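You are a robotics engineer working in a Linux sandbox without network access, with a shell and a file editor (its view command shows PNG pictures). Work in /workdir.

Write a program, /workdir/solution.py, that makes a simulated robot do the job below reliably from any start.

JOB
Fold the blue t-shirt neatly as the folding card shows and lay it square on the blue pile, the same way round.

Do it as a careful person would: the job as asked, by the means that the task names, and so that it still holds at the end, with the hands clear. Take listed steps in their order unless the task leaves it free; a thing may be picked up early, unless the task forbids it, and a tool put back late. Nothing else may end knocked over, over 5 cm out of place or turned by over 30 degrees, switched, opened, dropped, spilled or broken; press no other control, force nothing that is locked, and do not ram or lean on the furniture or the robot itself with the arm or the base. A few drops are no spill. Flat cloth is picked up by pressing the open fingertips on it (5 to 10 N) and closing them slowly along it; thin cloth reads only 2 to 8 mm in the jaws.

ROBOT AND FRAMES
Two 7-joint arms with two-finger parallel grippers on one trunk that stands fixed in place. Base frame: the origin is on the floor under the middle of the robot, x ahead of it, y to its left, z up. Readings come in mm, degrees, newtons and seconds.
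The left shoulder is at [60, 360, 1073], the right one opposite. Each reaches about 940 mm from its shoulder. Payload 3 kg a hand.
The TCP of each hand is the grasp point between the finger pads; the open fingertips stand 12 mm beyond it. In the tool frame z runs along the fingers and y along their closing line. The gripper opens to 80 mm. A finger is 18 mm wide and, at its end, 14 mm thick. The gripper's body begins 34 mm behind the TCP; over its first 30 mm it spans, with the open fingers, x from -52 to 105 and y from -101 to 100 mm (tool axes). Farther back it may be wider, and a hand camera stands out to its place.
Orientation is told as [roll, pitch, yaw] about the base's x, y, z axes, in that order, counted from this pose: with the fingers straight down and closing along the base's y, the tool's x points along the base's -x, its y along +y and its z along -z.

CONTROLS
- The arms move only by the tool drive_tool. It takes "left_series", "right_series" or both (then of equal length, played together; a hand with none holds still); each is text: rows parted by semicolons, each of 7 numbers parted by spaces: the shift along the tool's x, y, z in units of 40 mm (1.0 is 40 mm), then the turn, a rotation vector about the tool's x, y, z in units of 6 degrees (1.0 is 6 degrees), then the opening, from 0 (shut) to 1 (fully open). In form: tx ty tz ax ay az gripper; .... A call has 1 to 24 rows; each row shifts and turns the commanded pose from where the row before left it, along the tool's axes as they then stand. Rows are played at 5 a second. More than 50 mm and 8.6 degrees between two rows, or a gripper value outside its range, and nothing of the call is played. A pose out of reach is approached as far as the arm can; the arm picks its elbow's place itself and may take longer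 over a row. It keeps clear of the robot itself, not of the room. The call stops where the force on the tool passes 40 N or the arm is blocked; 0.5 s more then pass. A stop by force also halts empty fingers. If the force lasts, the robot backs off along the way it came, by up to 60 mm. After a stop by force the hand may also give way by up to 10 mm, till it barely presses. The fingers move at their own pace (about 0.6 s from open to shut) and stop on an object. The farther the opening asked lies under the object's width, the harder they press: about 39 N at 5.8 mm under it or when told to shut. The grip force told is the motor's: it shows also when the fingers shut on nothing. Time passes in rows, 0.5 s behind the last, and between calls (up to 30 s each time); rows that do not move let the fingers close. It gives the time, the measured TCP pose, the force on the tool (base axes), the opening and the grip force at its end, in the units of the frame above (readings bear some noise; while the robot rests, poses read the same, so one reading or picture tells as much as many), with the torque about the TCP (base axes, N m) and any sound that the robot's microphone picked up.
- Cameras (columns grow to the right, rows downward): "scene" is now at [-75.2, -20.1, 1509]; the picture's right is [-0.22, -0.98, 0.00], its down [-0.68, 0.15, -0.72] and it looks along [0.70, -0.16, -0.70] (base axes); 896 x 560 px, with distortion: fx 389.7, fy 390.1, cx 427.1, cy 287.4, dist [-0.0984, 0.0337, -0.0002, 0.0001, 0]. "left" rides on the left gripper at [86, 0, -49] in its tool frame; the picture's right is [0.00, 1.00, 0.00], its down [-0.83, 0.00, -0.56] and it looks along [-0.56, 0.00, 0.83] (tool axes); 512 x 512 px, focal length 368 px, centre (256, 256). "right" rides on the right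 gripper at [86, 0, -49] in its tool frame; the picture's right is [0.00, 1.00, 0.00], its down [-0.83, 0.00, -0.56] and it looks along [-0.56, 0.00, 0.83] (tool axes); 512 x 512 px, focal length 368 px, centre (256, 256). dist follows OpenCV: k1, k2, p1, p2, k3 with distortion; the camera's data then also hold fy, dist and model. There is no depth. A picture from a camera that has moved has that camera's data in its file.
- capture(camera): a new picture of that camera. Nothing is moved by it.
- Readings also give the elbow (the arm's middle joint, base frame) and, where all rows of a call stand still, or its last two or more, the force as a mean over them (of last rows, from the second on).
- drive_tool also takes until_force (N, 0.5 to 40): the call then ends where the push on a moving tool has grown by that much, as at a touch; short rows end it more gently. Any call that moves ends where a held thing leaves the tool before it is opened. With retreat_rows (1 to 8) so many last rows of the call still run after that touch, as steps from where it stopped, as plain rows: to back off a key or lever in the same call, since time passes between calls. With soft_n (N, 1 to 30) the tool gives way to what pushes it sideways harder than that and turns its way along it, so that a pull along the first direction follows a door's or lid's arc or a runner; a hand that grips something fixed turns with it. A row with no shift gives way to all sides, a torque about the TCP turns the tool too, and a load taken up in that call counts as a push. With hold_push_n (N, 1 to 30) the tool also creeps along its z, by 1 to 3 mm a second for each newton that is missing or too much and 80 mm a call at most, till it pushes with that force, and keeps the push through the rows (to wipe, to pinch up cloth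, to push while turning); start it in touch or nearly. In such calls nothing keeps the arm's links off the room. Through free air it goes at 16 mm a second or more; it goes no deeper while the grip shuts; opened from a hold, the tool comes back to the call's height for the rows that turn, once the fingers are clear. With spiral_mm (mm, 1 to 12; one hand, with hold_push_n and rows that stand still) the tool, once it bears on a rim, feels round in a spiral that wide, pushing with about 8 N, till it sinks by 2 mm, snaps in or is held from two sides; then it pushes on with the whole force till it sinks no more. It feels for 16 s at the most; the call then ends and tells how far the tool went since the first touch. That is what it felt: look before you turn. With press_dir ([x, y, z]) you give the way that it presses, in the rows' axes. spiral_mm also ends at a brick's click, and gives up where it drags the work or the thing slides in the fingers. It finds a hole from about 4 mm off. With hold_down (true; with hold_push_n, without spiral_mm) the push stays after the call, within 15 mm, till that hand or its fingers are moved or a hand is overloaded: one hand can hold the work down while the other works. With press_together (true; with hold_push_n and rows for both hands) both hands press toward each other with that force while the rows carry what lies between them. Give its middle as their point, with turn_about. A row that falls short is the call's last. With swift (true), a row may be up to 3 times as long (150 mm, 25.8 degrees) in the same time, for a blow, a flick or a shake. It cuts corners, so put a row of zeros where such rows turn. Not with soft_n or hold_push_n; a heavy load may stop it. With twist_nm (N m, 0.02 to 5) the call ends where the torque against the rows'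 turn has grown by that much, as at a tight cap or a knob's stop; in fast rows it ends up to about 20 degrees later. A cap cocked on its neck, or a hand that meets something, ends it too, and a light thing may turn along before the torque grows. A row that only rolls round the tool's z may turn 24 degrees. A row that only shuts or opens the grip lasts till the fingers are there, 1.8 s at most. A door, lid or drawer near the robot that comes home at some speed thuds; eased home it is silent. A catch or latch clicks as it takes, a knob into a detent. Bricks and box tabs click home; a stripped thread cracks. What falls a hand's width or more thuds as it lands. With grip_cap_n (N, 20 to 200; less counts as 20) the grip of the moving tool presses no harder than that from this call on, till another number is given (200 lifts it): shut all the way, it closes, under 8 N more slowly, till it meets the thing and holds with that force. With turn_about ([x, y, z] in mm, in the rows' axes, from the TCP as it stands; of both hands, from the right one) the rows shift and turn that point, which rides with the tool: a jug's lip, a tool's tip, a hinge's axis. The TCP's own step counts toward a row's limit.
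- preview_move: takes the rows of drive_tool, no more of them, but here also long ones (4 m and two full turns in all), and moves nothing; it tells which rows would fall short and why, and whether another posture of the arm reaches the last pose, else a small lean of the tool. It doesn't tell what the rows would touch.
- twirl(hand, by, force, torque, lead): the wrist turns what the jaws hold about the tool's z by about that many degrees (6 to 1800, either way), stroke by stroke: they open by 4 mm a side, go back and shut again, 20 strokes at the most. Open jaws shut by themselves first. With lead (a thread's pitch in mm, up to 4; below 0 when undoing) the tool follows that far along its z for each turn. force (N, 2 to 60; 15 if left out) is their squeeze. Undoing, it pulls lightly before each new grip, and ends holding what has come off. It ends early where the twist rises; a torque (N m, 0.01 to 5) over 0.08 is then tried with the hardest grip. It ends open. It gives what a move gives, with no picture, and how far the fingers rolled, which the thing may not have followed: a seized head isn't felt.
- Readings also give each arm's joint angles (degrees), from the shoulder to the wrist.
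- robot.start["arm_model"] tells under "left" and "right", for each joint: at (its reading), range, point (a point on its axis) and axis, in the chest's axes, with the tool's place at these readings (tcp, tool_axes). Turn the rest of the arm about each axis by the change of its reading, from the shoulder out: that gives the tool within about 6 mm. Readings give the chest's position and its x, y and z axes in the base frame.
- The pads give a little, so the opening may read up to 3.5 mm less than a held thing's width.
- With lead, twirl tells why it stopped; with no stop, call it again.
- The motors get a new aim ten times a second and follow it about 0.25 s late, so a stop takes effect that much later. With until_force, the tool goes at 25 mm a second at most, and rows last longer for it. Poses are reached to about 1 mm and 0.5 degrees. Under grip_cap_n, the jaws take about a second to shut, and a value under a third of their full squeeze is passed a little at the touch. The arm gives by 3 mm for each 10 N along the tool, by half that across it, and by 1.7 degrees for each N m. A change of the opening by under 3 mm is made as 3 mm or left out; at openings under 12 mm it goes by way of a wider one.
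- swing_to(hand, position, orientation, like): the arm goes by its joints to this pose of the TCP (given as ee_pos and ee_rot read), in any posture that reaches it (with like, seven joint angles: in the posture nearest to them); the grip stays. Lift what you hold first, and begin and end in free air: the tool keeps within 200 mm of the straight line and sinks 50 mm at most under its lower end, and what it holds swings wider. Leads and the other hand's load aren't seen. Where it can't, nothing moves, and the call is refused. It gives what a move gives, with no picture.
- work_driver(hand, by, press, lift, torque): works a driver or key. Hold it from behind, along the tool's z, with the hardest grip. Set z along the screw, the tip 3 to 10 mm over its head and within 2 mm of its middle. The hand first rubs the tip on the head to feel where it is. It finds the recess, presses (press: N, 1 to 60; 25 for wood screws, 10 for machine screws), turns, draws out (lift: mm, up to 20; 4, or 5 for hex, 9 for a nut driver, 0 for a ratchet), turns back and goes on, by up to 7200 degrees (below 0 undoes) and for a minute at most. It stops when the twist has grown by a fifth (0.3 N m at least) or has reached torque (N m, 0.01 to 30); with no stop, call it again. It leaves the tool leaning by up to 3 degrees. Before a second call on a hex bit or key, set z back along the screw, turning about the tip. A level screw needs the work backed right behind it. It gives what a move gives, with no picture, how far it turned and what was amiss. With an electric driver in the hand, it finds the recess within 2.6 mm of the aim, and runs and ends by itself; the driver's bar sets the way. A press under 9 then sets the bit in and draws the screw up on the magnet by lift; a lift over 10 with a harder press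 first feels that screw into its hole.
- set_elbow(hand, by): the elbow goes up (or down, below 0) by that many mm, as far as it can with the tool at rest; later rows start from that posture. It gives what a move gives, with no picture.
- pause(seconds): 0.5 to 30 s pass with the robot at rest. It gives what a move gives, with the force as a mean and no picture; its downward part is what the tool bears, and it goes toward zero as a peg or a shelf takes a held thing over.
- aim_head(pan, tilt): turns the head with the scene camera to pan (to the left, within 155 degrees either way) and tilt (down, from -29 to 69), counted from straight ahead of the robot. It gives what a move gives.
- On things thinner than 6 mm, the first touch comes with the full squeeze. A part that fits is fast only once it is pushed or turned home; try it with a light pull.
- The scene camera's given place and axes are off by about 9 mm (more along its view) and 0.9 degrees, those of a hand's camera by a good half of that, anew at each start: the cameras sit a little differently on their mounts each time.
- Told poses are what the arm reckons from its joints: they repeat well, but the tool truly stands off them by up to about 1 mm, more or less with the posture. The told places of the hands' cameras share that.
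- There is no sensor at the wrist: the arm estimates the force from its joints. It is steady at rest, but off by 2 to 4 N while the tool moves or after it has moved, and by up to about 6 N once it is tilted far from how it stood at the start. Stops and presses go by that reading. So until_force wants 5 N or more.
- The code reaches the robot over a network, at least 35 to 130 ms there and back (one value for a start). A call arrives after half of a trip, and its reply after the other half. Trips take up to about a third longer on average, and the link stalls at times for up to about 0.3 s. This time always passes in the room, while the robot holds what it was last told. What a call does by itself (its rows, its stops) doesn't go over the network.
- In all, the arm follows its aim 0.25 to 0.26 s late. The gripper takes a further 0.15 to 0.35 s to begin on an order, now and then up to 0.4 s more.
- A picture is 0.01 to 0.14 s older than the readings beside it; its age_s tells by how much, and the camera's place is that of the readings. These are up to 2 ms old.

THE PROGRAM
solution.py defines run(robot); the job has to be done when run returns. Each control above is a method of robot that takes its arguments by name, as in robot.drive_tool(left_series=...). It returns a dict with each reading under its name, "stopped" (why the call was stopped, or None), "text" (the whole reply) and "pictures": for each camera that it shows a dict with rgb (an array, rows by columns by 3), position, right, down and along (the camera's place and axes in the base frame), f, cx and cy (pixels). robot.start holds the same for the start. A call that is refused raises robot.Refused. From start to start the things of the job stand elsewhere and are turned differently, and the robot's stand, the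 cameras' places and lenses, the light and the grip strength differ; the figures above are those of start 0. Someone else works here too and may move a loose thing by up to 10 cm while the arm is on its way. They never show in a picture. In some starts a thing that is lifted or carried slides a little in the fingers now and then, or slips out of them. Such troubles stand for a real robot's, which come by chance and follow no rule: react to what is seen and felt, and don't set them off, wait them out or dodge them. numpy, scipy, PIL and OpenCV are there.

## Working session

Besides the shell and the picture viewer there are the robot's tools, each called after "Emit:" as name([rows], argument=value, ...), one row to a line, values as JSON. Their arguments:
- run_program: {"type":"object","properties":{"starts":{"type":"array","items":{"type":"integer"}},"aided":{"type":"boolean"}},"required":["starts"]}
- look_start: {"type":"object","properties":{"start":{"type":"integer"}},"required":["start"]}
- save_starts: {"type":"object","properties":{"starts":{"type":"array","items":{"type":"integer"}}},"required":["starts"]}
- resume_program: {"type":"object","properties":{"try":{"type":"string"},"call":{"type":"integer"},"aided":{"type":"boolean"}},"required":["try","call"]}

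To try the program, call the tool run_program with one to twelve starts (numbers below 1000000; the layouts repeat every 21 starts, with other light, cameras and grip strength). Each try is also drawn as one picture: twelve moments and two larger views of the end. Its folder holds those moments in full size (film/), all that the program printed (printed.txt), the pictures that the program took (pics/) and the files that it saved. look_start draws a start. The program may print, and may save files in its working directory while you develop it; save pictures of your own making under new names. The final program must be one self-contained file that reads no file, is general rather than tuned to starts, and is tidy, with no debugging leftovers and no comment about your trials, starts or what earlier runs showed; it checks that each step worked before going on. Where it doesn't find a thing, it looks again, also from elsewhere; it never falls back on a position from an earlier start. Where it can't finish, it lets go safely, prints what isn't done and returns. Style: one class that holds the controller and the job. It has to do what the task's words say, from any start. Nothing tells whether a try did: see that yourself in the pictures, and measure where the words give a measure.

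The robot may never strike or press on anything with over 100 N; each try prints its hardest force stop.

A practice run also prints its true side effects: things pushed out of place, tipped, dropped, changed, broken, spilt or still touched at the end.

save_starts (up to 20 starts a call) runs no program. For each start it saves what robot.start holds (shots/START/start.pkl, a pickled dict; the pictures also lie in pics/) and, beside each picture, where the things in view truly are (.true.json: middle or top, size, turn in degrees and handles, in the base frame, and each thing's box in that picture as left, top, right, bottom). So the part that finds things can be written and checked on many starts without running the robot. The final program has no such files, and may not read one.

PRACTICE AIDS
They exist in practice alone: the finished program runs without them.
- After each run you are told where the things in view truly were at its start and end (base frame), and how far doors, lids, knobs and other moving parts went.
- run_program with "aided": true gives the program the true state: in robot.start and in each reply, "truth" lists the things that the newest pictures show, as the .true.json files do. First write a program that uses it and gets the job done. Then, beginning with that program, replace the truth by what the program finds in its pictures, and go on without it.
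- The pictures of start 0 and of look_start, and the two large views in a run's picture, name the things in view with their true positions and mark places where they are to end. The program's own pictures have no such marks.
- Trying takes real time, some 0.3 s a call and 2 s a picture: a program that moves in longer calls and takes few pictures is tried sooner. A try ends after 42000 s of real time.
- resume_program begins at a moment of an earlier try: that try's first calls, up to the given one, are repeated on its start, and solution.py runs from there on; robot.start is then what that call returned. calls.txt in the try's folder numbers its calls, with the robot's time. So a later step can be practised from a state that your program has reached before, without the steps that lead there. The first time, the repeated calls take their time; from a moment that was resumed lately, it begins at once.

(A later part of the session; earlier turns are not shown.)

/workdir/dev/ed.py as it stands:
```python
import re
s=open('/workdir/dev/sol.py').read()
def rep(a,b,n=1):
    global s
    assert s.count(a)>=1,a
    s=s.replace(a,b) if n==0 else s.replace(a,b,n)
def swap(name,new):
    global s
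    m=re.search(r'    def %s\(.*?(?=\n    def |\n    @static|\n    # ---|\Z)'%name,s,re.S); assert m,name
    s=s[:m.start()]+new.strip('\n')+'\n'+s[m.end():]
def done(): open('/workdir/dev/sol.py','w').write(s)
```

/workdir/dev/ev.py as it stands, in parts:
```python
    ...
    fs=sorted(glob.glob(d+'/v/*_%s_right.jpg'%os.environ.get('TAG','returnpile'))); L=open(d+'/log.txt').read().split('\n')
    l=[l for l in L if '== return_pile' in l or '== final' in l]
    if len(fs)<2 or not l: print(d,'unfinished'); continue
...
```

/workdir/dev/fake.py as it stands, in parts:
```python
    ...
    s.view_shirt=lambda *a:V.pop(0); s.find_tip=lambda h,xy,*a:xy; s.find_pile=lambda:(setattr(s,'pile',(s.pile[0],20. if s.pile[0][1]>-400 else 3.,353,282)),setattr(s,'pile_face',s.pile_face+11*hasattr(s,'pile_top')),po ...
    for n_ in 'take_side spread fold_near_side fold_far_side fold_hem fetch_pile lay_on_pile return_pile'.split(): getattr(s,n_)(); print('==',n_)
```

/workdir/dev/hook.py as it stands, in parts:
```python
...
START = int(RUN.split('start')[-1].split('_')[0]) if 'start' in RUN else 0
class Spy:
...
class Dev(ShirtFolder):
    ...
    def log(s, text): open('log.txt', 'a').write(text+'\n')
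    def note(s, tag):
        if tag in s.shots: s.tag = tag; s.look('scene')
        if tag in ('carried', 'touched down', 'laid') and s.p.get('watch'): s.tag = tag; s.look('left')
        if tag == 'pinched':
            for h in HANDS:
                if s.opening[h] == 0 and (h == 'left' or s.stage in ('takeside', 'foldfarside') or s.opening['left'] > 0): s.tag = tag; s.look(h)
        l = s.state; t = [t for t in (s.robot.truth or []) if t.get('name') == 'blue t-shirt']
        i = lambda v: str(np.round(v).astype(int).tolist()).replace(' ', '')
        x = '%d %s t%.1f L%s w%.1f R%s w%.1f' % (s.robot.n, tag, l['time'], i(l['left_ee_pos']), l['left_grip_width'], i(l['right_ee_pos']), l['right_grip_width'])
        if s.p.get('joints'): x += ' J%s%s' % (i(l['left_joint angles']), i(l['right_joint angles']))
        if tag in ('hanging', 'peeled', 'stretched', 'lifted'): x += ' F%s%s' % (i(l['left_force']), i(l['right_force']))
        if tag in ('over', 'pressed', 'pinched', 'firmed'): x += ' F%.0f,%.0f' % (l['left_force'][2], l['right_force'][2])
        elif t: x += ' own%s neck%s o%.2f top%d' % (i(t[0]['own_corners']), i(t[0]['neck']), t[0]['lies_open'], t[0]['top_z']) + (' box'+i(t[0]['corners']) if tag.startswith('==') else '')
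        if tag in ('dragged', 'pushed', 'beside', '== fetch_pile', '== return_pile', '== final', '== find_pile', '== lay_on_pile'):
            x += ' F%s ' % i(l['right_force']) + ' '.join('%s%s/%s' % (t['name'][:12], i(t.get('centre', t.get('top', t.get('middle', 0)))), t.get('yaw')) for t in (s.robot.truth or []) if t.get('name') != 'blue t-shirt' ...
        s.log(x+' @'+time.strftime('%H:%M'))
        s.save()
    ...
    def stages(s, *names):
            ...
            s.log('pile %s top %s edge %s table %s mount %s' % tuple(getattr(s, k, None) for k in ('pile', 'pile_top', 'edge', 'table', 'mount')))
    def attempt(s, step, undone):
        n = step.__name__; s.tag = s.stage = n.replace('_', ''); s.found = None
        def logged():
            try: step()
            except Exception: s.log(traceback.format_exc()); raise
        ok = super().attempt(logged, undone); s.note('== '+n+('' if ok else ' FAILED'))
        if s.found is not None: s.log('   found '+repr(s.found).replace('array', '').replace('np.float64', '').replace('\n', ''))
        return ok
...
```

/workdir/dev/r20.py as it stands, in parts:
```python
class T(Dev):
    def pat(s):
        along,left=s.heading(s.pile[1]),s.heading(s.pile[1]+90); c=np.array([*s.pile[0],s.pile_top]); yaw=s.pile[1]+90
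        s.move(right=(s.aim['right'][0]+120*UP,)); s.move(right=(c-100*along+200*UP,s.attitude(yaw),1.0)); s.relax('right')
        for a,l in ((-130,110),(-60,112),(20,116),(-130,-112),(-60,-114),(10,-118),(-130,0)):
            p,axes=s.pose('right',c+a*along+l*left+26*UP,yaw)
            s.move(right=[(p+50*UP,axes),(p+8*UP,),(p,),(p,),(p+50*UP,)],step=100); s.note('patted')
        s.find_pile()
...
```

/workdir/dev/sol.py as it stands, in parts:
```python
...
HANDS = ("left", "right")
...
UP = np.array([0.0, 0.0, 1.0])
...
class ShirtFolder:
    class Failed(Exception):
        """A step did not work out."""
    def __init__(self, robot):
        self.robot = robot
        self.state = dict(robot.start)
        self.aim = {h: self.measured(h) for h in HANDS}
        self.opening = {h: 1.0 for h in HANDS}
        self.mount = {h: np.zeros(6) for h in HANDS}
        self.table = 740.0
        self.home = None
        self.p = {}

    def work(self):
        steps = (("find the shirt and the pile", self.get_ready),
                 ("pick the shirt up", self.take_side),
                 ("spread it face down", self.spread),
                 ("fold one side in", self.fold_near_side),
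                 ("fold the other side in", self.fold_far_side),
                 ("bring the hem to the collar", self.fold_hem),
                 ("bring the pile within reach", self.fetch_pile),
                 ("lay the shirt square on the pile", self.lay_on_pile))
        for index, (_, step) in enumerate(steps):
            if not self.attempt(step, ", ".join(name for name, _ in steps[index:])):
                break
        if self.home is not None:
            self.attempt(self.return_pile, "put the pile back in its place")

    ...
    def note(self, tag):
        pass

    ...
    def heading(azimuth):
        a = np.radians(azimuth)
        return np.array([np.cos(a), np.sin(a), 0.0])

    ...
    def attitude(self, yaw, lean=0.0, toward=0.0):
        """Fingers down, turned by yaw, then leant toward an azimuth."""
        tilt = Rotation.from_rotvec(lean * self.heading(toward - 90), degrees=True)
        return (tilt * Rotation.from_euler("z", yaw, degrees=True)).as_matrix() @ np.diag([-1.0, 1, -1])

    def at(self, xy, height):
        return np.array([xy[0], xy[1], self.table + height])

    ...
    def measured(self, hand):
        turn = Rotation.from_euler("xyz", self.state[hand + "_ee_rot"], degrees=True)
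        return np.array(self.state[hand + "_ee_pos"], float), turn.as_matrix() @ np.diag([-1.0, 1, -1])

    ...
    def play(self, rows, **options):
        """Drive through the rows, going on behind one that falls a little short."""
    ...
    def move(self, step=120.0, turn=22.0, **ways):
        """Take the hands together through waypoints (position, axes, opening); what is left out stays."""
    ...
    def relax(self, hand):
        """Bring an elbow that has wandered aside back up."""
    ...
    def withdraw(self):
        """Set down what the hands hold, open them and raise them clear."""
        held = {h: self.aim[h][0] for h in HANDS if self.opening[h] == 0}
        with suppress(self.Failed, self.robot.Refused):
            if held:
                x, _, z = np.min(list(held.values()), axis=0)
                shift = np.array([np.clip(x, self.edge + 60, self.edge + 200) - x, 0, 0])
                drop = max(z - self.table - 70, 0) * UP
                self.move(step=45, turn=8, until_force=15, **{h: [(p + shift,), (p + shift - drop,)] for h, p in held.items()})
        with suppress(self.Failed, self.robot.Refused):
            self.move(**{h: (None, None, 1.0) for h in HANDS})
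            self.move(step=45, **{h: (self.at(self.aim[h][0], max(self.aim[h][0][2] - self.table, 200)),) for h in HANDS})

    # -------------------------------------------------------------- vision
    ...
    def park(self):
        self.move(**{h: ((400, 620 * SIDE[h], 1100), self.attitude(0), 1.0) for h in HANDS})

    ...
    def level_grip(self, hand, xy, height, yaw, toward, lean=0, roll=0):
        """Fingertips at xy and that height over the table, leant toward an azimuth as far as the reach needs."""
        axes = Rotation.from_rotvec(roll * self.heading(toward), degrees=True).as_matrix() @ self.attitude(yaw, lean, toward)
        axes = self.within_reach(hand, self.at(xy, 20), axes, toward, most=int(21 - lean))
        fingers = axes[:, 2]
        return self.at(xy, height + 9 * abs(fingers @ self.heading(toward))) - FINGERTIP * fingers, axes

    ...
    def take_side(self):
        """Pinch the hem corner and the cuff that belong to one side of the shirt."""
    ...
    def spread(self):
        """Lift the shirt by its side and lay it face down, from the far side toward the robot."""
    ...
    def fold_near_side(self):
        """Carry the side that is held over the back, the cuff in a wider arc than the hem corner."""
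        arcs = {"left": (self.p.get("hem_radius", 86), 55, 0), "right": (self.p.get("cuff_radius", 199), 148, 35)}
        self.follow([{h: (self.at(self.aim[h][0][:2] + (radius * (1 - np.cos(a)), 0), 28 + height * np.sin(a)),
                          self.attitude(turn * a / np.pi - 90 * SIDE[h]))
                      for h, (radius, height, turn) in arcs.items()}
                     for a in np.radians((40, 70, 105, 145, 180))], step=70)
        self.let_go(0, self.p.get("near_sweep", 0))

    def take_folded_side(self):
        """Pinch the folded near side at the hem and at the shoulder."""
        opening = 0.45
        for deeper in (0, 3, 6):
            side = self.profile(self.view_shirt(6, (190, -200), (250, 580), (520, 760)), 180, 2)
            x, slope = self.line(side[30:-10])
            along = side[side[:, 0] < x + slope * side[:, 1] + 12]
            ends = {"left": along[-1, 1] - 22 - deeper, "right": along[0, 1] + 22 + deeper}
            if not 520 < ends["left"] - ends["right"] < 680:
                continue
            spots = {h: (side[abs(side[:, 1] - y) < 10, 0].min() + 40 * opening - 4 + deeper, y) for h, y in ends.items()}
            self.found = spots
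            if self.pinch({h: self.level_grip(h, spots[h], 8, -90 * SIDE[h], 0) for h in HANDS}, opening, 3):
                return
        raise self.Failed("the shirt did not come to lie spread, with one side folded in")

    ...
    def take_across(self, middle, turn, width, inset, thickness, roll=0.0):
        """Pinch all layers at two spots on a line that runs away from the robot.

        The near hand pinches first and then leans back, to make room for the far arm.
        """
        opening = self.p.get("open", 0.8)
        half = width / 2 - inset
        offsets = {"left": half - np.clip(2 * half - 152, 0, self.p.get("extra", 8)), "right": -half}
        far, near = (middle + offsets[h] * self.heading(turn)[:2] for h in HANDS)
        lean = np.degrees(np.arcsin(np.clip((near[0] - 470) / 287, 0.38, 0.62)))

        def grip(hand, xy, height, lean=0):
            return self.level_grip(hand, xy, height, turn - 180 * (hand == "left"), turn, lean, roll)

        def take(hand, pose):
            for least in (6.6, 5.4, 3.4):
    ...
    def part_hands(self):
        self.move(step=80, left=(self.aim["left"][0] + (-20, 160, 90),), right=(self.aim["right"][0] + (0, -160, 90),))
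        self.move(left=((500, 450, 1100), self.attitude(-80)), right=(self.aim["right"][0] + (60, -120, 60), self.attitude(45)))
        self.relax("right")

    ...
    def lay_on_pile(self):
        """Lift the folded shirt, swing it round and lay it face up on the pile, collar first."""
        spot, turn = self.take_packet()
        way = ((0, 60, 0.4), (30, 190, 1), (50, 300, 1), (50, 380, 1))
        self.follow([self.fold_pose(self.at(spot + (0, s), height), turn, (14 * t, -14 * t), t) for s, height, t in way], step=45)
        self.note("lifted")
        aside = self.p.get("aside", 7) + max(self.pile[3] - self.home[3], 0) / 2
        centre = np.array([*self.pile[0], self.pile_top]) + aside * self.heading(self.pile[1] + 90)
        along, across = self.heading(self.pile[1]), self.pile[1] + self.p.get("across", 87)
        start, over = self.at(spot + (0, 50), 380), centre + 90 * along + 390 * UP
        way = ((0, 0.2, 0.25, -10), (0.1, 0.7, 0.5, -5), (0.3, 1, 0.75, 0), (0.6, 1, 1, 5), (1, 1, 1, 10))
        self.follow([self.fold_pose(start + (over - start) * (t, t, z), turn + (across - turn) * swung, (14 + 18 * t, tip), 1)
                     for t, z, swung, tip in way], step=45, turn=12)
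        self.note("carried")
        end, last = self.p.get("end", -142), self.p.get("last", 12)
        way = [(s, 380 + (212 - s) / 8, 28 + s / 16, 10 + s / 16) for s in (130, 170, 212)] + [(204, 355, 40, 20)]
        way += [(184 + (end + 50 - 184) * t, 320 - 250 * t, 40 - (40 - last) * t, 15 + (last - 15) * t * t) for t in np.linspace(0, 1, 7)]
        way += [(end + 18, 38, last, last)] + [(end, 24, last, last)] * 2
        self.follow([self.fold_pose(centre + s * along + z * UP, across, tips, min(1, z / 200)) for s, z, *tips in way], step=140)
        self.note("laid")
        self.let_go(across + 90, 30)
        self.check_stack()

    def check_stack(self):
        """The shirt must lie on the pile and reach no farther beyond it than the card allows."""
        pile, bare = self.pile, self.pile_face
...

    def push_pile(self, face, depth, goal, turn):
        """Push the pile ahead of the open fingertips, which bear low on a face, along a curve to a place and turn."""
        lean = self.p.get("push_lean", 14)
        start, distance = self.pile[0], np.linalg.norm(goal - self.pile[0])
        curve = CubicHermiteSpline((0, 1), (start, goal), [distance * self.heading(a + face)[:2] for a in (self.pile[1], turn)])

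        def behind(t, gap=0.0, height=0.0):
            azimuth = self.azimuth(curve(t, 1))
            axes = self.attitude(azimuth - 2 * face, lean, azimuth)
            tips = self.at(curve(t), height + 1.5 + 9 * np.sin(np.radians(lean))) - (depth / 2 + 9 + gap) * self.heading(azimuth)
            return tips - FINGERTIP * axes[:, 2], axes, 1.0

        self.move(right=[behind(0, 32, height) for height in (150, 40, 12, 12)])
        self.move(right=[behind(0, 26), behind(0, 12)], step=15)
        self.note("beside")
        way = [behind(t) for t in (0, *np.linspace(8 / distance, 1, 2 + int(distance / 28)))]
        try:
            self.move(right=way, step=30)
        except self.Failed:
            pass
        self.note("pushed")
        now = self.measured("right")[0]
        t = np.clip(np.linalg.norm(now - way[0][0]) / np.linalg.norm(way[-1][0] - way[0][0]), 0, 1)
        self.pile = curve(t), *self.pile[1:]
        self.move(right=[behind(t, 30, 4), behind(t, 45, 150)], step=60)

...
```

```bash
cd /workdir; cat > /tmp/e.py <<'EOF'
exec(open('/workdir/dev/ed.py').read())
swap('work','''
    def work(self):
        steps = (("find the shirt and the pile", self.get_ready),
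                 ("spread the shirt face down and fold one side in", self.spread_and_fold),
                 ("fold the other side in", self.fold_far_side),
                 ("bring the hem to the collar", self.fold_hem),
                 ("bring the pile within reach", self.fetch_pile),
                 ("lay the shirt square on the pile", self.lay_on_pile))
        laid = all(self.attempt(step, ", ".join(name for name, _ in steps[index:]))
                   for index, (_, step) in enumerate(steps))
        if self.home is not None and self.attempt(self.return_pile, "put the pile back in its place") and laid:
            self.attempt(self.finish, "smooth the shirt on the pile")
''')
swap('attempt','''
    def attempt(self, step, undone, again=True):
        """Do a step, once more if it broke off with the shirt in hand; else let go and tell what is left undone."""
        try:
            step()
            return True
        except (self.Failed, self.robot.Refused, ValueError, IndexError) as trouble:
            in_hand = 0 in self.opening.values()
            self.withdraw()
            if in_hand and again:
                return self.attempt(step, undone, again=False)
            print(f"Not done: {undone} ({trouble}).")
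            return False
''')
rep('''            self.move(**{h: (None, None, 1.0) for h in HANDS})
            self.move(step=45, **{h: (self.at(self.aim[h][0], max(self.aim[h][0][2] - self.table, 200)),) for h in HANDS})
''','''            self.play({h: [(*self.aim[h], max(self.opening[h], 0.3))] for h in HANDS}, grip_cap_n=200)
            self.move(step=45, **{h: (self.at(self.aim[h][0], max(self.aim[h][0][2] - self.table, 200)),) for h in HANDS})
            if held:
                self.part_hands()
''')
rep('''    def take_folded_side(self):''','''    def spread_and_fold(self):
        self.take_side()
        self.spread()
        self.fold_near_side()

    def take_folded_side(self):''')
rep('"cuff_radius", 199','"cuff_radius", 202')
rep('self.p.get("extra", 8)','self.p.get("extra", 14)')
rep('''        self.check_stack()

''','''        self.check_stack()
        self.pat((0, 55, 110))

''')
rep('''    def push_pile(self''','''    def pat(self, places):
        """Press the shirt flat with the open fingertips, right across it at these places along the pile."""
        centre, turn = self.pile[:2]
        along, left = self.heading(turn)[:2], self.heading(turn + 90)[:2]
        height = self.pile_top - self.table + self.p.get("pat", 14)
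        self.move(right=(self.at(centre - 60 * along, 250), self.attitude(turn), 1.0))
        self.relax("right")
        for side in (1, -1):
            way = []
            for place in places[::side]:
                p, axes = self.level_grip("right", centre + place * along + 65 * side * left, height, turn, turn)
                way += [(p + 50 * UP, axes), (p + 8 * UP,), (p,), (p,), (p + 50 * UP,)]
            with suppress(self.Failed):
                self.move(right=way, step=100)
            self.note("patted")
            self.move(right=(self.at(self.aim["right"][0], height + 70),))

    def push_pile(self''')
s=s.rstrip('\n')+'''

    def finish(self):
        """Smooth the half of the shirt that the table did not bear before, and take the hands away."""
        self.pat((-165, -110, -55))
        self.park()
'''
done()
h=open('/workdir/dev/hook.py').read()
h=h.replace("def attempt(s, step, undone):\n        n = step.__name__;","def attempt(s, step, undone, again=True):\n        n = getattr(step, 'n', step.__name__);")
h=h.replace("        ok = super().attempt(logged, undone); s.note","        logged.n = n\n        ok = super().attempt(logged, undone, again); s.note")
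h=h.replace("s.stage in ('takeside', 'foldfarside')","s.stage in ('takeside', 'spreadandfold', 'foldfarside')")
h=h.replace("'== lay_on_pile'):","'== lay_on_pile', '== finish'):")
open('/workdir/dev/hook.py','w').write(h)
EOF
python /tmp/e.py; grep -n "def part_hands" -A5 dev/sol.py; grep -n "def withdraw" -A18 dev/sol.py
```

```text
739:    def part_hands(self):
740-        self.move(step=80, left=(self.aim["left"][0] + (-20, 160, 90),), right=(self.aim["right"][0] + (0, -160, 90),))
741-        self.move(left=((500, 450, 1100), self.attitude(-80)), right=(self.aim["right"][0] + (60, -120, 60), self.attitude(45)))
742-        self.relax("right")
743-
744-    def fold_hem(self):
242:    def withdraw(self):
243-        """Set down what the hands hold, open them and raise them clear."""
244-        held = {h: self.aim[h][0] for h in HANDS if self.opening[h] == 0}
245-        with suppress(self.Failed, self.robot.Refused):
246-            if held:
247-                x, _, z = np.min(list(held.values()), axis=0)
248-                shift = np.array([np.clip(x, self.edge + 60, self.edge + 200) - x, 0, 0])
249-                drop = max(z - self.table - 70, 0) * UP
250-                self.move(step=45, turn=8, until_force=15, **{h: [(p + shift,), (p + shift - drop,)] for h, p in held.items()})
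251-        with suppress(self.Failed, self.robot.Refused):
252-            self.play({h: [(*self.aim[h], max(self.opening[h], 0.3))] for h in HANDS}, grip_cap_n=200)
253-            self.move(step=45, **{h: (self.at(self.aim[h][0], max(self.aim[h][0][2] - self.table, 200)),) for h in HANDS})
254-            if held:
255-                self.part_hands()
256-
257-    # -------------------------------------------------------------- vision
258-
259-    @staticmethod
260-    def shifted(picture, mount):
```

```bash
cd /workdir; cat > /tmp/e.py <<'EOF'
exec(open('/workdir/dev/ed.py').read())
rep('''        held = {h: self.aim[h][0] for h in HANDS if self.opening[h] == 0}
''','''        self.aim = {h: self.measured(h) for h in HANDS}
        held = {h: self.aim[h][0] for h in HANDS if self.opening[h] == 0}
''')
done()
EOF
python /tmp/e.py
cat > dev/r21.py <<'EOF'
class T(Dev):
    def follow(s, poses, **o):
        if s.p.get('slip')==s.stage:
            s.p['slip']=None; s.log('   INJECTED slip')
            super().follow(poses[:1], **o)
            s.play({'left':[(*s.aim['left'],0.2)]*2}); s.play({'left':[(s.aim['left'][0]+30*UP,s.aim['left'][1],0.2)]*2}); s.opening['left']=0
            raise s.Failed('injected')
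        super().follow(poses, **o)
    def move(s, **k):
        w=k.get('right')
        if s.p.get('probe') and k.get('step')==100 and isinstance(w,list) and len(w)==15:
            for i in range(0,15,5):
                super().move(right=(w[i-1:i] if i else [])+w[i:i+4],step=100); s.log('   pat force %s z %.1f'%(np.round(s.state['right_force']),s.state['right_ee_pos'][2]))
            return
        super().move(**k)
def run(robot):
    s = T(Spy(robot)); k=START%12; s.p['joints']=1; s.shots=()
    s.p.update(pat=[14,10][k%2],probe=int(k<4))
    if k>=8: s.p['slip']=['spreadandfold','foldfarside','foldhem','layonpile'][k-8]
    s.log(str(s.p))
    s.work(); s.stages('find_pile','final')
    s.log('edge %s table %s'%(s.edge,s.table))
EOF
cat dev/sol.py dev/hook.py dev/r21.py > solution.py; cp dev/sol.py dev/sol_037.py
sed -i "s/lay_on_pile return_pile'.split()/lay_on_pile return_pile finish'.split()/" dev/fake.py; python dev/fake.py 2>&1 | tail -32
```

```text
firmed 45.5 [ 687  283 1000] [576  23 763]
pinched 50.5 [757  23 756] [574  23 765]
firmed 51.4 [757  23 761] [574  23 765]
pinched 56.1 [757  23 756] [574  23 765]
firmed 57.0 [757  23 761] [574  23 765]
lifted 59.5 [ 743   95 1147] [ 559   89 1146]
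laid 63.2 [742  40 777] [559  40 776]
opened 63.9 [742  40 777] [559  40 776]
== fold_hem
dragged 79.5 [ 500  450 1100] [ 617 -236  787]
== fetch_pile
pinched 85.6 [ 683  274 1000] [580  13 761]
firmed 86.5 [ 683  274 1000] [580  13 766]
pinched 91.2 [ 683  274 1000] [580  13 761]
firmed 92.1 [ 683  274 1000] [580  13 766]
pinched 97.1 [753  13 759] [578  13 768]
firmed 98.0 [753  13 764] [578  13 768]
pinched 102.7 [753  13 759] [578  13 768]
firmed 103.6 [753  13 764] [578  13 768]
lifted 106.1 [ 753   68 1131] [ 578   61 1131]
carried 109.6 [ 670 -124 1175] [ 726 -292 1176]
laid 112.9 [ 456 -204  811] [ 507 -371  810]
opened 113.6 [ 456 -204  811] [ 507 -371  810]
patted 121.8 [ 500  450 1100] [ 698 -138  851]
patted 126.2 [ 500  450 1100] [ 639 -297  851]
== lay_on_pile
beside 130.8 [ 500  450 1100] [561 -81 755]
pushed 135.1 [ 500  450 1100] [ 762 -527  755]
== return_pile
patted 141.6 [ 500  450 1100] [ 712 -618  851]
patted 146.0 [ 500  450 1100] [ 609 -754  851]
== finish
```

Emit:
run_program(starts=[96,97,98,99,100,101,102,103,104,105,106,107], aided=true)

```text
start 96: the program ran to its end; ended at 246 s after 150 calls; force stops 0; side effects: none; picture: runs/037_start96/film.png
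truly, at the start (base frame, mm): blue t-shirt middle [719.0, -277.0, 755.0], its own corners (two of the hem, then the upper outer ends) [[798.0, -8.0, 755.0], [769.0, -19.0, 742.0], [831.0, -172.0, 771.0], [586.0, -307.0, 751.0]], the middle of its top edge [739.0, -429.0, 747.0], 32% lying open
truly, at the end (base frame, mm): blue t-shirt middle [703.0, -779.0, 791.0], its own corners (two of the hem, then the upper outer ends) [[823.0, -694.0, 786.0], [844.0, -838.0, 790.0], [803.0, -760.0, 785.0], [796.0, -759.0, 795.0]], the middle of its top edge [885.0, -780.0, 781.0], 30% lying open; folded blue t-shirt middle [722.0, -782.0, 769.0], turned -88.0 degrees; folded blue t-shirt middle [727.0, -783.0, 749.0], turned -89.0 degrees

start 97: the program ran to its end; ended at 218 s after 148 calls; force stops 0; side effects: none; picture: runs/037_start97/film.png
truly, at the start (base frame, mm): blue t-shirt middle [755.0, -174.0, 755.0], its own corners (two of the hem, then the upper outer ends) [[794.0, 104.0, 755.0], [767.0, 89.0, 742.0], [851.0, -54.0, 771.0], [627.0, -223.0, 751.0]], the middle of its top edge [796.0, -321.0, 747.0], 31% lying open
truly, at the end (base frame, mm): blue t-shirt middle [748.0, -688.0, 790.0], its own corners (two of the hem, then the upper outer ends) [[880.0, -596.0, 786.0], [884.0, -741.0, 783.0], [859.0, -720.0, 793.0], [832.0, -680.0, 798.0]], the middle of its top edge [928.0, -682.0, 781.0], 30% lying open; folded blue t-shirt middle [757.0, -686.0, 769.0], turned -88.0 degrees; folded blue t-shirt middle [762.0, -688.0, 749.0], turned -89.0 degrees

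start 98: the program ran to its end; ended at 221 s after 152 calls; force stops 0; side effects: none; picture: runs/037_start98/film.png
truly, at the start (base frame, mm): blue t-shirt middle [722.0, -174.0, 755.0], its own corners (two of the hem, then the upper outer ends) [[793.0, 97.0, 755.0], [764.0, 86.0, 742.0], [831.0, -66.0, 771.0], [589.0, -208.0, 751.0]], the middle of its top edge [746.0, -325.0, 747.0], 32% lying open
truly, at the end (base frame, mm): blue t-shirt middle [748.0, -654.0, 791.0], its own corners (two of the hem, then the upper outer ends) [[878.0, -604.0, 795.0], [899.0, -731.0, 784.0], [861.0, -665.0, 785.0], [816.0, -670.0, 801.0]], the middle of its top edge [926.0, -640.0, 781.0], 29% lying open; folded blue t-shirt middle [765.0, -653.0, 769.0], turned -90.0 degrees; folded blue t-shirt middle [771.0, -657.0, 749.0], turned -91.0 degrees

start 99: the program ran to its end; ended at 243 s after 160 calls; force stops 0; side effects: none; picture: runs/037_start99/film.png
truly, at the start (base frame, mm): blue t-shirt middle [710.0, -250.0, 755.0], its own corners (two of the hem, then the upper outer ends) [[774.0, 23.0, 755.0], [746.0, 11.0, 742.0], [816.0, -139.0, 771.0], [578.0, -287.0, 751.0]], the middle of its top edge [738.0, -401.0, 747.0], 32% lying open
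truly, at the end (base frame, mm): blue t-shirt middle [689.0, -698.0, 789.0], its own corners (two of the hem, then the upper outer ends) [[840.0, -645.0, 787.0], [835.0, -761.0, 785.0], [790.0, -700.0, 785.0], [773.0, -717.0, 796.0]], the middle of its top edge [861.0, -694.0, 781.0], 29% lying open; folded blue t-shirt middle [710.0, -702.0, 769.0], turned -91.0 degrees; folded blue t-shirt middle [717.0, -706.0, 749.0], turned -91.0 degrees

start 100: the program ran to its end; ended at 189 s after 136 calls; force stops 0; side effects: none; picture: runs/037_start100/film.png
truly, at the start (base frame, mm): blue t-shirt middle [762.0, -154.0, 755.0], its own corners (two of the hem, then the upper outer ends) [[792.0, 125.0, 755.0], [765.0, 109.0, 742.0], [854.0, -31.0, 771.0], [636.0, -207.0, 751.0]], the middle of its top edge [809.0, -300.0, 747.0], 32% lying open
truly, at the end (base frame, mm): blue t-shirt middle [764.0, -656.0, 791.0], its own corners (two of the hem, then the upper outer ends) [[866.0, -575.0, 794.0], [933.0, -724.0, 788.0], [883.0, -633.0, 785.0], [850.0, -654.0, 794.0]], the middle of its top edge [938.0, -642.0, 781.0], 29% lying open; folded blue t-shirt middle [794.0, -668.0, 769.0], turned -86.0 degrees; folded blue t-shirt middle [799.0, -669.0, 749.0], turned -88.0 degrees
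Not done: lay the shirt square on the pile (the shirt does not lie within the pile's edges).

start 101: the program ran to its end; ended at 217 s after 141 calls; force stops 0; side effects: none; picture: runs/037_start101/film.png
truly, at the start (base frame, mm): blue t-shirt middle [734.0, -140.0, 755.0], its own corners (two of the hem, then the upper outer ends) [[799.0, 133.0, 755.0], [771.0, 121.0, 742.0], [841.0, -30.0, 771.0], [602.0, -177.0, 751.0]], the middle of its top edge [761.0, -291.0, 747.0], 32% lying open
truly, at the end (base frame, mm): blue t-shirt middle [782.0, -671.0, 790.0], its own corners (two of the hem, then the upper outer ends) [[923.0, -635.0, 786.0], [911.0, -789.0, 785.0], [874.0, -710.0, 792.0], [876.0, -710.0, 798.0]], the middle of its top edge [962.0, -700.0, 781.0], 30% lying open; folded blue t-shirt middle [797.0, -679.0, 769.0], turned -99.0 degrees; folded blue t-shirt middle [801.0, -688.0, 749.0], turned -100.0 degrees

start 102: the program ran to its end; ended at 228 s after 144 calls; force stops 0; side effects: none; picture: runs/037_start102/film.png
truly, at the start (base frame, mm): blue t-shirt middle [682.0, -246.0, 755.0], its own corners (two of the hem, then the upper outer ends) [[780.0, 17.0, 755.0], [750.0, 8.0, 742.0], [801.0, -149.0, 771.0], [546.0, -266.0, 751.0]], the middle of its top edge [690.0, -399.0, 747.0], 32% lying open
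truly, at the end (base frame, mm): blue t-shirt middle [743.0, -718.0, 791.0], its own corners (two of the hem, then the upper outer ends) [[895.0, -638.0, 785.0], [897.0, -789.0, 784.0], [857.0, -730.0, 786.0], [811.0, -733.0, 799.0]], the middle of its top edge [914.0, -724.0, 781.0], 28% lying open; folded blue t-shirt middle [756.0, -723.0, 769.0], turned -94.0 degrees; folded blue t-shirt middle [761.0, -732.0, 749.0], turned -96.0 degrees

start 103: the program ran to its end; ended at 225 s after 141 calls; force stops 0; side effects: none; picture: runs/037_start103/film.png
truly, at the start (base frame, mm): blue t-shirt middle [765.0, -149.0, 755.0], its own corners (two of the hem, then the upper outer ends) [[811.0, 129.0, 755.0], [783.0, 114.0, 742.0], [863.0, -31.0, 771.0], [636.0, -194.0, 751.0]], the middle of its top edge [802.0, -297.0, 747.0], 31% lying open
truly, at the end (base frame, mm): blue t-shirt middle [759.0, -701.0, 790.0], its own corners (two of the hem, then the upper outer ends) [[895.0, -625.0, 782.0], [905.0, -777.0, 783.0], [880.0, -709.0, 790.0], [830.0, -705.0, 796.0]], the middle of its top edge [937.0, -671.0, 781.0], 29% lying open; folded blue t-shirt middle [773.0, -698.0, 769.0], turned -86.0 degrees; folded blue t-shirt middle [778.0, -697.0, 749.0], turned -87.0 degrees; folding card middle [1079.0, -676.0, 879.0], turned -89.0 degrees

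start 104: the program ran to its end; ended at 251 s after 167 calls; force stops 0; side effects: none; picture: runs/037_start104/film.png
truly, at the start (base frame, mm): blue t-shirt middle [678.0, -240.0, 755.0], its own corners (two of the hem, then the upper outer ends) [[778.0, 22.0, 755.0], [748.0, 14.0, 742.0], [798.0, -144.0, 771.0], [543.0, -259.0, 751.0]], the middle of its top edge [686.0, -393.0, 747.0], 32% lying open
truly, at the end (base frame, mm): blue t-shirt middle [696.0, -706.0, 792.0], its own corners (two of the hem, then the upper outer ends) [[805.0, -622.0, 789.0], [842.0, -786.0, 783.0], [804.0, -694.0, 783.0], [768.0, -671.0, 801.0]], the middle of its top edge [874.0, -694.0, 781.0], 30% lying open; folded blue t-shirt middle [713.0, -704.0, 769.0], turned -88.0 degrees; folded blue t-shirt middle [718.0, -706.0, 749.0], turned -90.0 degrees; folding card middle [1019.0, -729.0, 879.0], turned -91.0 degrees

start 105: the program ran to its end; ended at 259 s after 159 calls; force stops 0; side effects: none; picture: runs/037_start105/film.png
truly, at the start (base frame, mm): blue t-shirt middle [755.0, -170.0, 755.0], its own corners (two of the hem, then the upper outer ends) [[814.0, 105.0, 755.0], [786.0, 92.0, 742.0], [859.0, -56.0, 771.0], [624.0, -209.0, 751.0]], the middle of its top edge [786.0, -319.0, 747.0], 32% lying open
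truly, at the end (base frame, mm): blue t-shirt middle [743.0, -696.0, 790.0], its own corners (two of the hem, then the upper outer ends) [[861.0, -596.0, 784.0], [904.0, -767.0, 788.0], [842.0, -691.0, 784.0], [834.0, -680.0, 796.0]], the middle of its top edge [921.0, -702.0, 781.0], 29% lying open; folded blue t-shirt middle [767.0, -700.0, 769.0], turned -87.0 degrees; folded blue t-shirt middle [772.0, -701.0, 749.0], turned -89.0 degrees

start 106: the program ran to its end; ended at 132 s after 98 calls; force stops 0; side effects: none; picture: runs/037_start106/film.png
truly, at the start (base frame, mm): blue t-shirt middle [750.0, -190.0, 755.0], its own corners (two of the hem, then the upper outer ends) [[829.0, 80.0, 755.0], [800.0, 69.0, 742.0], [863.0, -84.0, 771.0], [617.0, -219.0, 751.0]], the middle of its top edge [770.0, -341.0, 747.0], 32% lying open; folded blue t-shirt middle [772.0, -670.0, 769.0], turned -91.0 degrees; folded blue t-shirt middle [778.0, -679.0, 749.0], turned -93.0 degrees
truly, at the end (base frame, mm): blue t-shirt middle [704.0, -5.0, 749.0], its own corners (two of the hem, then the upper outer ends) [[759.0, 298.0, 742.0], [660.0, 285.0, 741.0], [797.0, -129.0, 741.0], [638.0, -162.0, 745.0]], the middle of its top edge [698.0, -277.0, 742.0], 45% lying open; folded blue t-shirt middle [772.0, -670.0, 769.0], turned -91.0 degrees; folded blue t-shirt middle [778.0, -679.0, 749.0], turned -93.0 degrees
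Not done: bring the hem to the collar, bring the pile within reach, lay the shirt square on the pile (the shirt does not lie as the last step should have left it).

start 107: the program ran to its end; ended at 270 s after 167 calls; force stops 0; side effects: none; picture: runs/037_start107/film.png
truly, at the start (base frame, mm): blue t-shirt middle [661.0, -207.0, 755.0], its own corners (two of the hem, then the upper outer ends) [[732.0, 64.0, 755.0], [703.0, 53.0, 742.0], [770.0, -99.0, 771.0], [528.0, -241.0, 751.0]], the middle of its top edge [685.0, -358.0, 747.0], 32% lying open; folded blue t-shirt middle [711.0, -717.0, 769.0], turned -89.0 degrees; folded blue t-shirt middle [718.0, -724.0, 749.0], turned -92.0 degrees
truly, at the end (base frame, mm): blue t-shirt middle [696.0, -713.0, 790.0], its own corners (two of the hem, then the upper outer ends) [[829.0, -647.0, 784.0], [840.0, -782.0, 787.0], [790.0, -677.0, 785.0], [782.0, -731.0, 791.0]], the middle of its top edge [874.0, -712.0, 783.0], 30% lying open; folded blue t-shirt middle [704.0, -720.0, 769.0], turned -88.0 degrees; folded blue t-shirt middle [714.0, -721.0, 749.0], turned -91.0 degrees; folding card middle [1025.0, -736.0, 879.0], turned -88.0 degrees
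```

```bash
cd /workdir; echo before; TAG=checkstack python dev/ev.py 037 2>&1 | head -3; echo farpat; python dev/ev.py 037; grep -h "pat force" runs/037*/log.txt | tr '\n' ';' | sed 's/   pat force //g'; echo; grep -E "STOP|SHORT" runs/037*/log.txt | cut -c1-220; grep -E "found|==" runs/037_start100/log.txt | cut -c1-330
```

```text
before
/workdir/dev/ev.py:22: RuntimeWarning: divide by zero encountered in scalar divide
  px=s.project(P[0],flat+792*UP); im=cv2.remap(np.ascontiguousarray(P[0]['rgb'][...,::-1]),px,None,cv2.INTER_LINEAR); im=cv2.convertScaleAbs(im,alpha=190/np.percentile(im[100:350,80:280,0],60))
Traceback (most recent call last):
farpat
96   1 14 1                 med 24 p99 55 top 39 up 16 | near -191/-194 neck 164, -4 | left 150/159 right 137/139
97   1 10 1                 med 16 p99 55 top 42 up 26 | near -179/-182 neck 171, -2 | left 134/143 right 145/156
98   1 14 1                 med 26 p99 55 top 40 up 14 | near -189/-192 neck 161, 13 | left 139/145 right 138/153
99   1 10 1                 med 19 p99 44 top 35 up 16 | near -187/-191 neck 151, 11 | left 149/153 right 137/143
100  1 14 0                 med 22 p99 50 top 38 up 16 | near -193/-217 neck 145, 16 | left 155/160 right 130/144
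101  1 10 0                 med 16 p99 49 top 43 up 27 | near -191/-192 neck 166,  5 | left 141/151 right 133/148
102  1 14 0                 med 22 p99 38 top 42 up 20 | near -184/-190 neck 158, 10 | left 141/149 right 132/144
103  1 10 0                 med 19 p99 55 top 43 up 24 | near -185/-189 neck 165, 15 | left 135/147 right 138/150
104  1 14 0                 med  8 p99 55 top 40 up 32 | near -190/-192 neck 161,  4 | left 141/145 right 147/166
105  1 10 0                 med 20 p99 49 top 39 up 18 | near -188/-200 neck 154,-10 | left 146/154 right 137/145
runs/037_start106 unfinished
107  1 10 0                 med 20 p99 55 top 37 up 16 | near -177/-179 neck 170,  2 | left 143/152 right 138/149
[-1. -2. -0.] z 804.3;[-1. -1.  1.] z 804.5;[ 0. -2. -0.] z 803.9;[ 0. -0.  1.] z 804.5;[-1. -2. -0.] z 804.2;[-2. -3. -0.] z 803.8;[-2. -2.  0.] z 803.8;[-2. -1. -1.] z 804.7;[-1. -1. -1.] z 803.8;[-1. -1. -2.] z 804.4;[-1. -0. -1.] z 804.4;[-1. -1. -1.] z 804.0;[-1. -1.  4.] z 803.0;[-2. -1.  5.] z 803.5;[-3. -2.  6.] z 801.9;[ 0. -2.  2.] z 803.6;[-1.  0.  6.] z 803.8;[-3. -1.  7.] z 802.2;[-1.  0.  3.] z 802.3;[-1.  0.  3.] z 801.4;[-0. -0.  2.] z 803.0;[-1. -0.  3.] z 804.3;[-2. -0.  3.] z 801.8;[-3. -0.  4.] z 802.4;[ 0. -2.  4.] z 804.8;[ 2. -1.  5.] z 806.9;[ 3. -1.  4.] z 804.0;[ 2. -0.  2.] z 804.8;[1. 0. 4.] z 805.5;[ 0. -1.  5.] z 804.8;[-1.  1. -0.] z 805.0;[ 2. -0.  2.] z 805.3;[ 1. -1.  0.] z 805.0;[ 2. -2.  2.] z 804.4;[ 2. -1.  2.] z 804.5;[ 1. -1.  2.] z 804.7;[-0. -0.  4.] z 801.4;[-4. -1. 10.] z 801.0;[-2. -1.  5.] z 798.5;[ 1. -1.  2.] z 800.4;[-1.  1.  9.] z 802.5;[-2. -1. 14.] z 801.7;[1. 2. 4.] z 800.2;[-1.  1.  6.] z 800.0;[-1.  0.  6.] z 800.1;[-1.  1.  5.] z 801.7;[-0.  3.  7.] z 800.1;[0. 3. 7.] z 800.4;
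runs/037_start104/log.txt:   STOP call 127 drive_tool stopped in row 3 (left hand): the held thing left the tool; the commanded pose is now the measured one
runs/037_start107/log.txt:   STOP call 103 drive_tool stopped in row 3 (left hand): the held thing left the tool; the commanded pose is now the measured one
runs/037_start96/log.txt:   STOP call 97 drive_tool stopped in row 3 (right hand): the held thing left the tool; the commanded pose is now the measured one
runs/037_start98/log.txt:   STOP call 103 drive_tool stopped in row 3 (left hand): the held thing left the tool; the commanded pose is now the measured one
23 == get_ready t19.7 L[647,289,900] w80.2 R[571,-324,1033] w80.2 J[20,21,-14,118,7,42,2][6,15,-3,102,2,93,2] own[[792,125,755],[765,109,742],[854,-31,771],[636,-207,751]] neck[809,-300,747] o0.32 top796 box[[835,-397,760],[778,139,744],[590,70,756],[760,-411,751]] @16:37
   found [558.0, 558.0]
39 == spread_and_fold t45.1 L[671,283,882] w24.3 R[796,-251,880] w23.9 J[-10,27,18,112,-11,43,-75][9,48,-1,75,1,58,-117] own[[693,313,752],[903,265,742],[693,-173,741],[799,-256,764]] neck[720,-311,742] o0.53 top786 box[[848,-286,754],[913,272,742],[586,300,755],[591,-316,755]] @16:52
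   found ((([793.3, 121.1]), ([ 632.7, -185.2]), 17.617764578969226), 6.216158379578178)
53 == fold_far_side t68.5 L[843,318,882] w24.3 R[853,-277,882] w23.6 J[-3,59,11,56,-11,67,-82][10,63,-9,47,8,70,-86] own[[737,342,742],[678,341,741],[812,-162,741],[632,-203,745]] neck[698,-308,742] o0.47 top772 box[[829,-293,759],[828,334,756],[575,336,742],[589,-317,741]] @17:02
   found {'left': (598.0, 283.3665308367183), 'right': (604.0, -298.6334691632817)}
73 == fold_hem t102.5 L[754,1,894] w23.9 R[594,2,891] w23.9 J[16,58,20,57,-19,68,-145][65,28,-31,122,-20,11,59] own[[759,313,746],[626,329,744],[734,274,750],[660,267,746]] neck[669,335,742] o0.27 top782 box[[805,17,747],[839,303,752],[540,318,712],[559,20,760]] @17:24
   found (([759.8,  41.7]), ([608.2,  30.4]), 4.260908283532473, 244.0, 28.790389083591034)
94 == fetch_pile t129.3 L[501,451,1099] w23.9 R[654,-198,1137] w80.2 J[-18,-18,6,134,2,64,-94][1,17,24,88,-26,87,-61] own[[759,313,746],[626,329,744],[734,274,750],[660,267,746]] neck[669,335,742] o0.27 top782 box[[805,17,747],[839,303,752],[540,318,712],[559,20,760]] F[2,1,-2] folded blue [683,-251,769]/-70.0 folded blue [687,-
   found ((([ 761.1, -671.5]), 2.9737308025360107, 352.6673240662311, 282.81346203517955), (([ 680.8, -251.9]), 20.008113861083984, 357.47335263790137, 286.3821138730148))
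   found (([754. ,  18.2]), ([602.,  16.]), 0.8356948500871799, 255.0, 27.384559910951218)
    s.log('   found '+repr(s.found).replace('array', '').replace('np.float64', '').replace('\n', '')); s.tag = s.stage = 'checkstack'; super().check_stack()
121 == lay_on_pile FAILED t170.4 L[500,450,1102] w24.3 R[667,-210,1137] w79.8 J[-14,-18,3,134,1,65,-92][6,18,17,86,-25,87,-64] own[[723,-139,794],[832,-264,788],[758,-192,786],[733,-220,795]] neck[811,-184,781] o0.30 top815 box[[870,-344,783],[714,-56,764],[438,-219,790],[558,-417,792]] @17:44
   found (([34.5, 23.9]), 33.78824768372215)
130 == return_pile t182.6 L[500,450,1100] w24.3 R[746,-631,1137] w79.8 J[-14,-18,3,134,1,64,-92][-20,31,6,68,-25,76,-101] own[[866,-575,794],[933,-724,788],[883,-633,785],[850,-654,794]] neck[938,-642,781] o0.29 top817 box[[947,-811,782],[906,-513,778],[575,-560,785],[627,-792,792]] F[1,2,-2] folded blue [794,-668,769]/-86.0 fol
134 == find_pile t185.3 L[500,450,1100] w24.3 R[758,-628,1139] w79.8 J[-14,-18,3,134,1,64,-92][-19,34,6,63,-25,78,-101] own[[866,-575,794],[933,-724,788],[883,-633,785],[850,-654,794]] neck[938,-642,781] o0.29 top817 box[[947,-811,782],[906,-513,778],[575,-560,785],[627,-792,792]] F[0,0,-2] folded blue [794,-668,769]/-86.0 folde
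136 == final t188.6 L[500,450,1100] w24.3 R[753,-439,935] w79.8 J[-14,-18,3,134,1,64,-92][2,35,-2,90,-36,60,111] own[[866,-575,794],[933,-724,788],[883,-633,785],[850,-654,794]] neck[938,-642,781] o0.29 top817 box[[947,-811,782],[906,-513,778],[575,-560,785],[627,-792,792]] F[2,1,-4] folded blue [794,-668,769]/-86.0 folded blue 
```

```bash
cd /workdir; sed -i "s/l=\[l for l in L if '== return_pile' in l or '== final' in l\]/l=[l for l in L if ('== find_pile' if os.environ.get('TAG')=='findpile' else '== return_pile') in l or '== final' in l]/" dev/ev.py; TAG=findpile python dev/ev.py 037
```

```text
96   1 14 1                 med 24 p99 55 top 38 up 14 | near -191/-193 neck 163, -4 | left 152/159 right 137/139
97   1 10 1                 med 13 p99 54 top 33 up 20 | near -180/-181 neck 171, -2 | left 135/144 right 145/155
98   1 14 1                 med 26 p99 55 top 34 up  8 | near -189/-193 neck 161, 13 | left 140/146 right 137/152
99   1 10 1                 med 18 p99 28 top 29 up 12 | near -188/-190 neck 151, 11 | left 149/153 right 138/143
100  1 14 0                 med 24 p99 42 top 38 up 14 | near -193/-217 neck 145, 16 | left 155/159 right 131/145
101  1 10 0                 med 24 p99 49 top 31 up  8 | near -191/-192 neck 166,  5 | left 141/151 right 134/148
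102  1 14 0                 med 14 p99 55 top 35 up 20 | near -184/-187 neck 158, 10 | left 142/150 right 132/144
103  1 10 0                 med 20 p99 48 top 32 up 12 | near -187/-190 neck 165, 15 | left 135/147 right 140/150
104  1 14 0                 med 18 p99 52 top 40 up 22 | near -189/-191 neck 161,  4 | left 144/148 right 145/162
105  1 10 0                 med 19 p99 52 top 35 up 16 | near -191/-197 neck 154,-10 | left 147/155 right 137/144
106  1 14 0                 med -5 p99 55 top 26 up 31 | near -171/-172 neck -81,392 | left 126/133 right 132/138
107  1 10 0                 med 20 p99 55 top 32 up 12 | near -179/-181 neck 170,  2 | left 143/152 right 137/149
```

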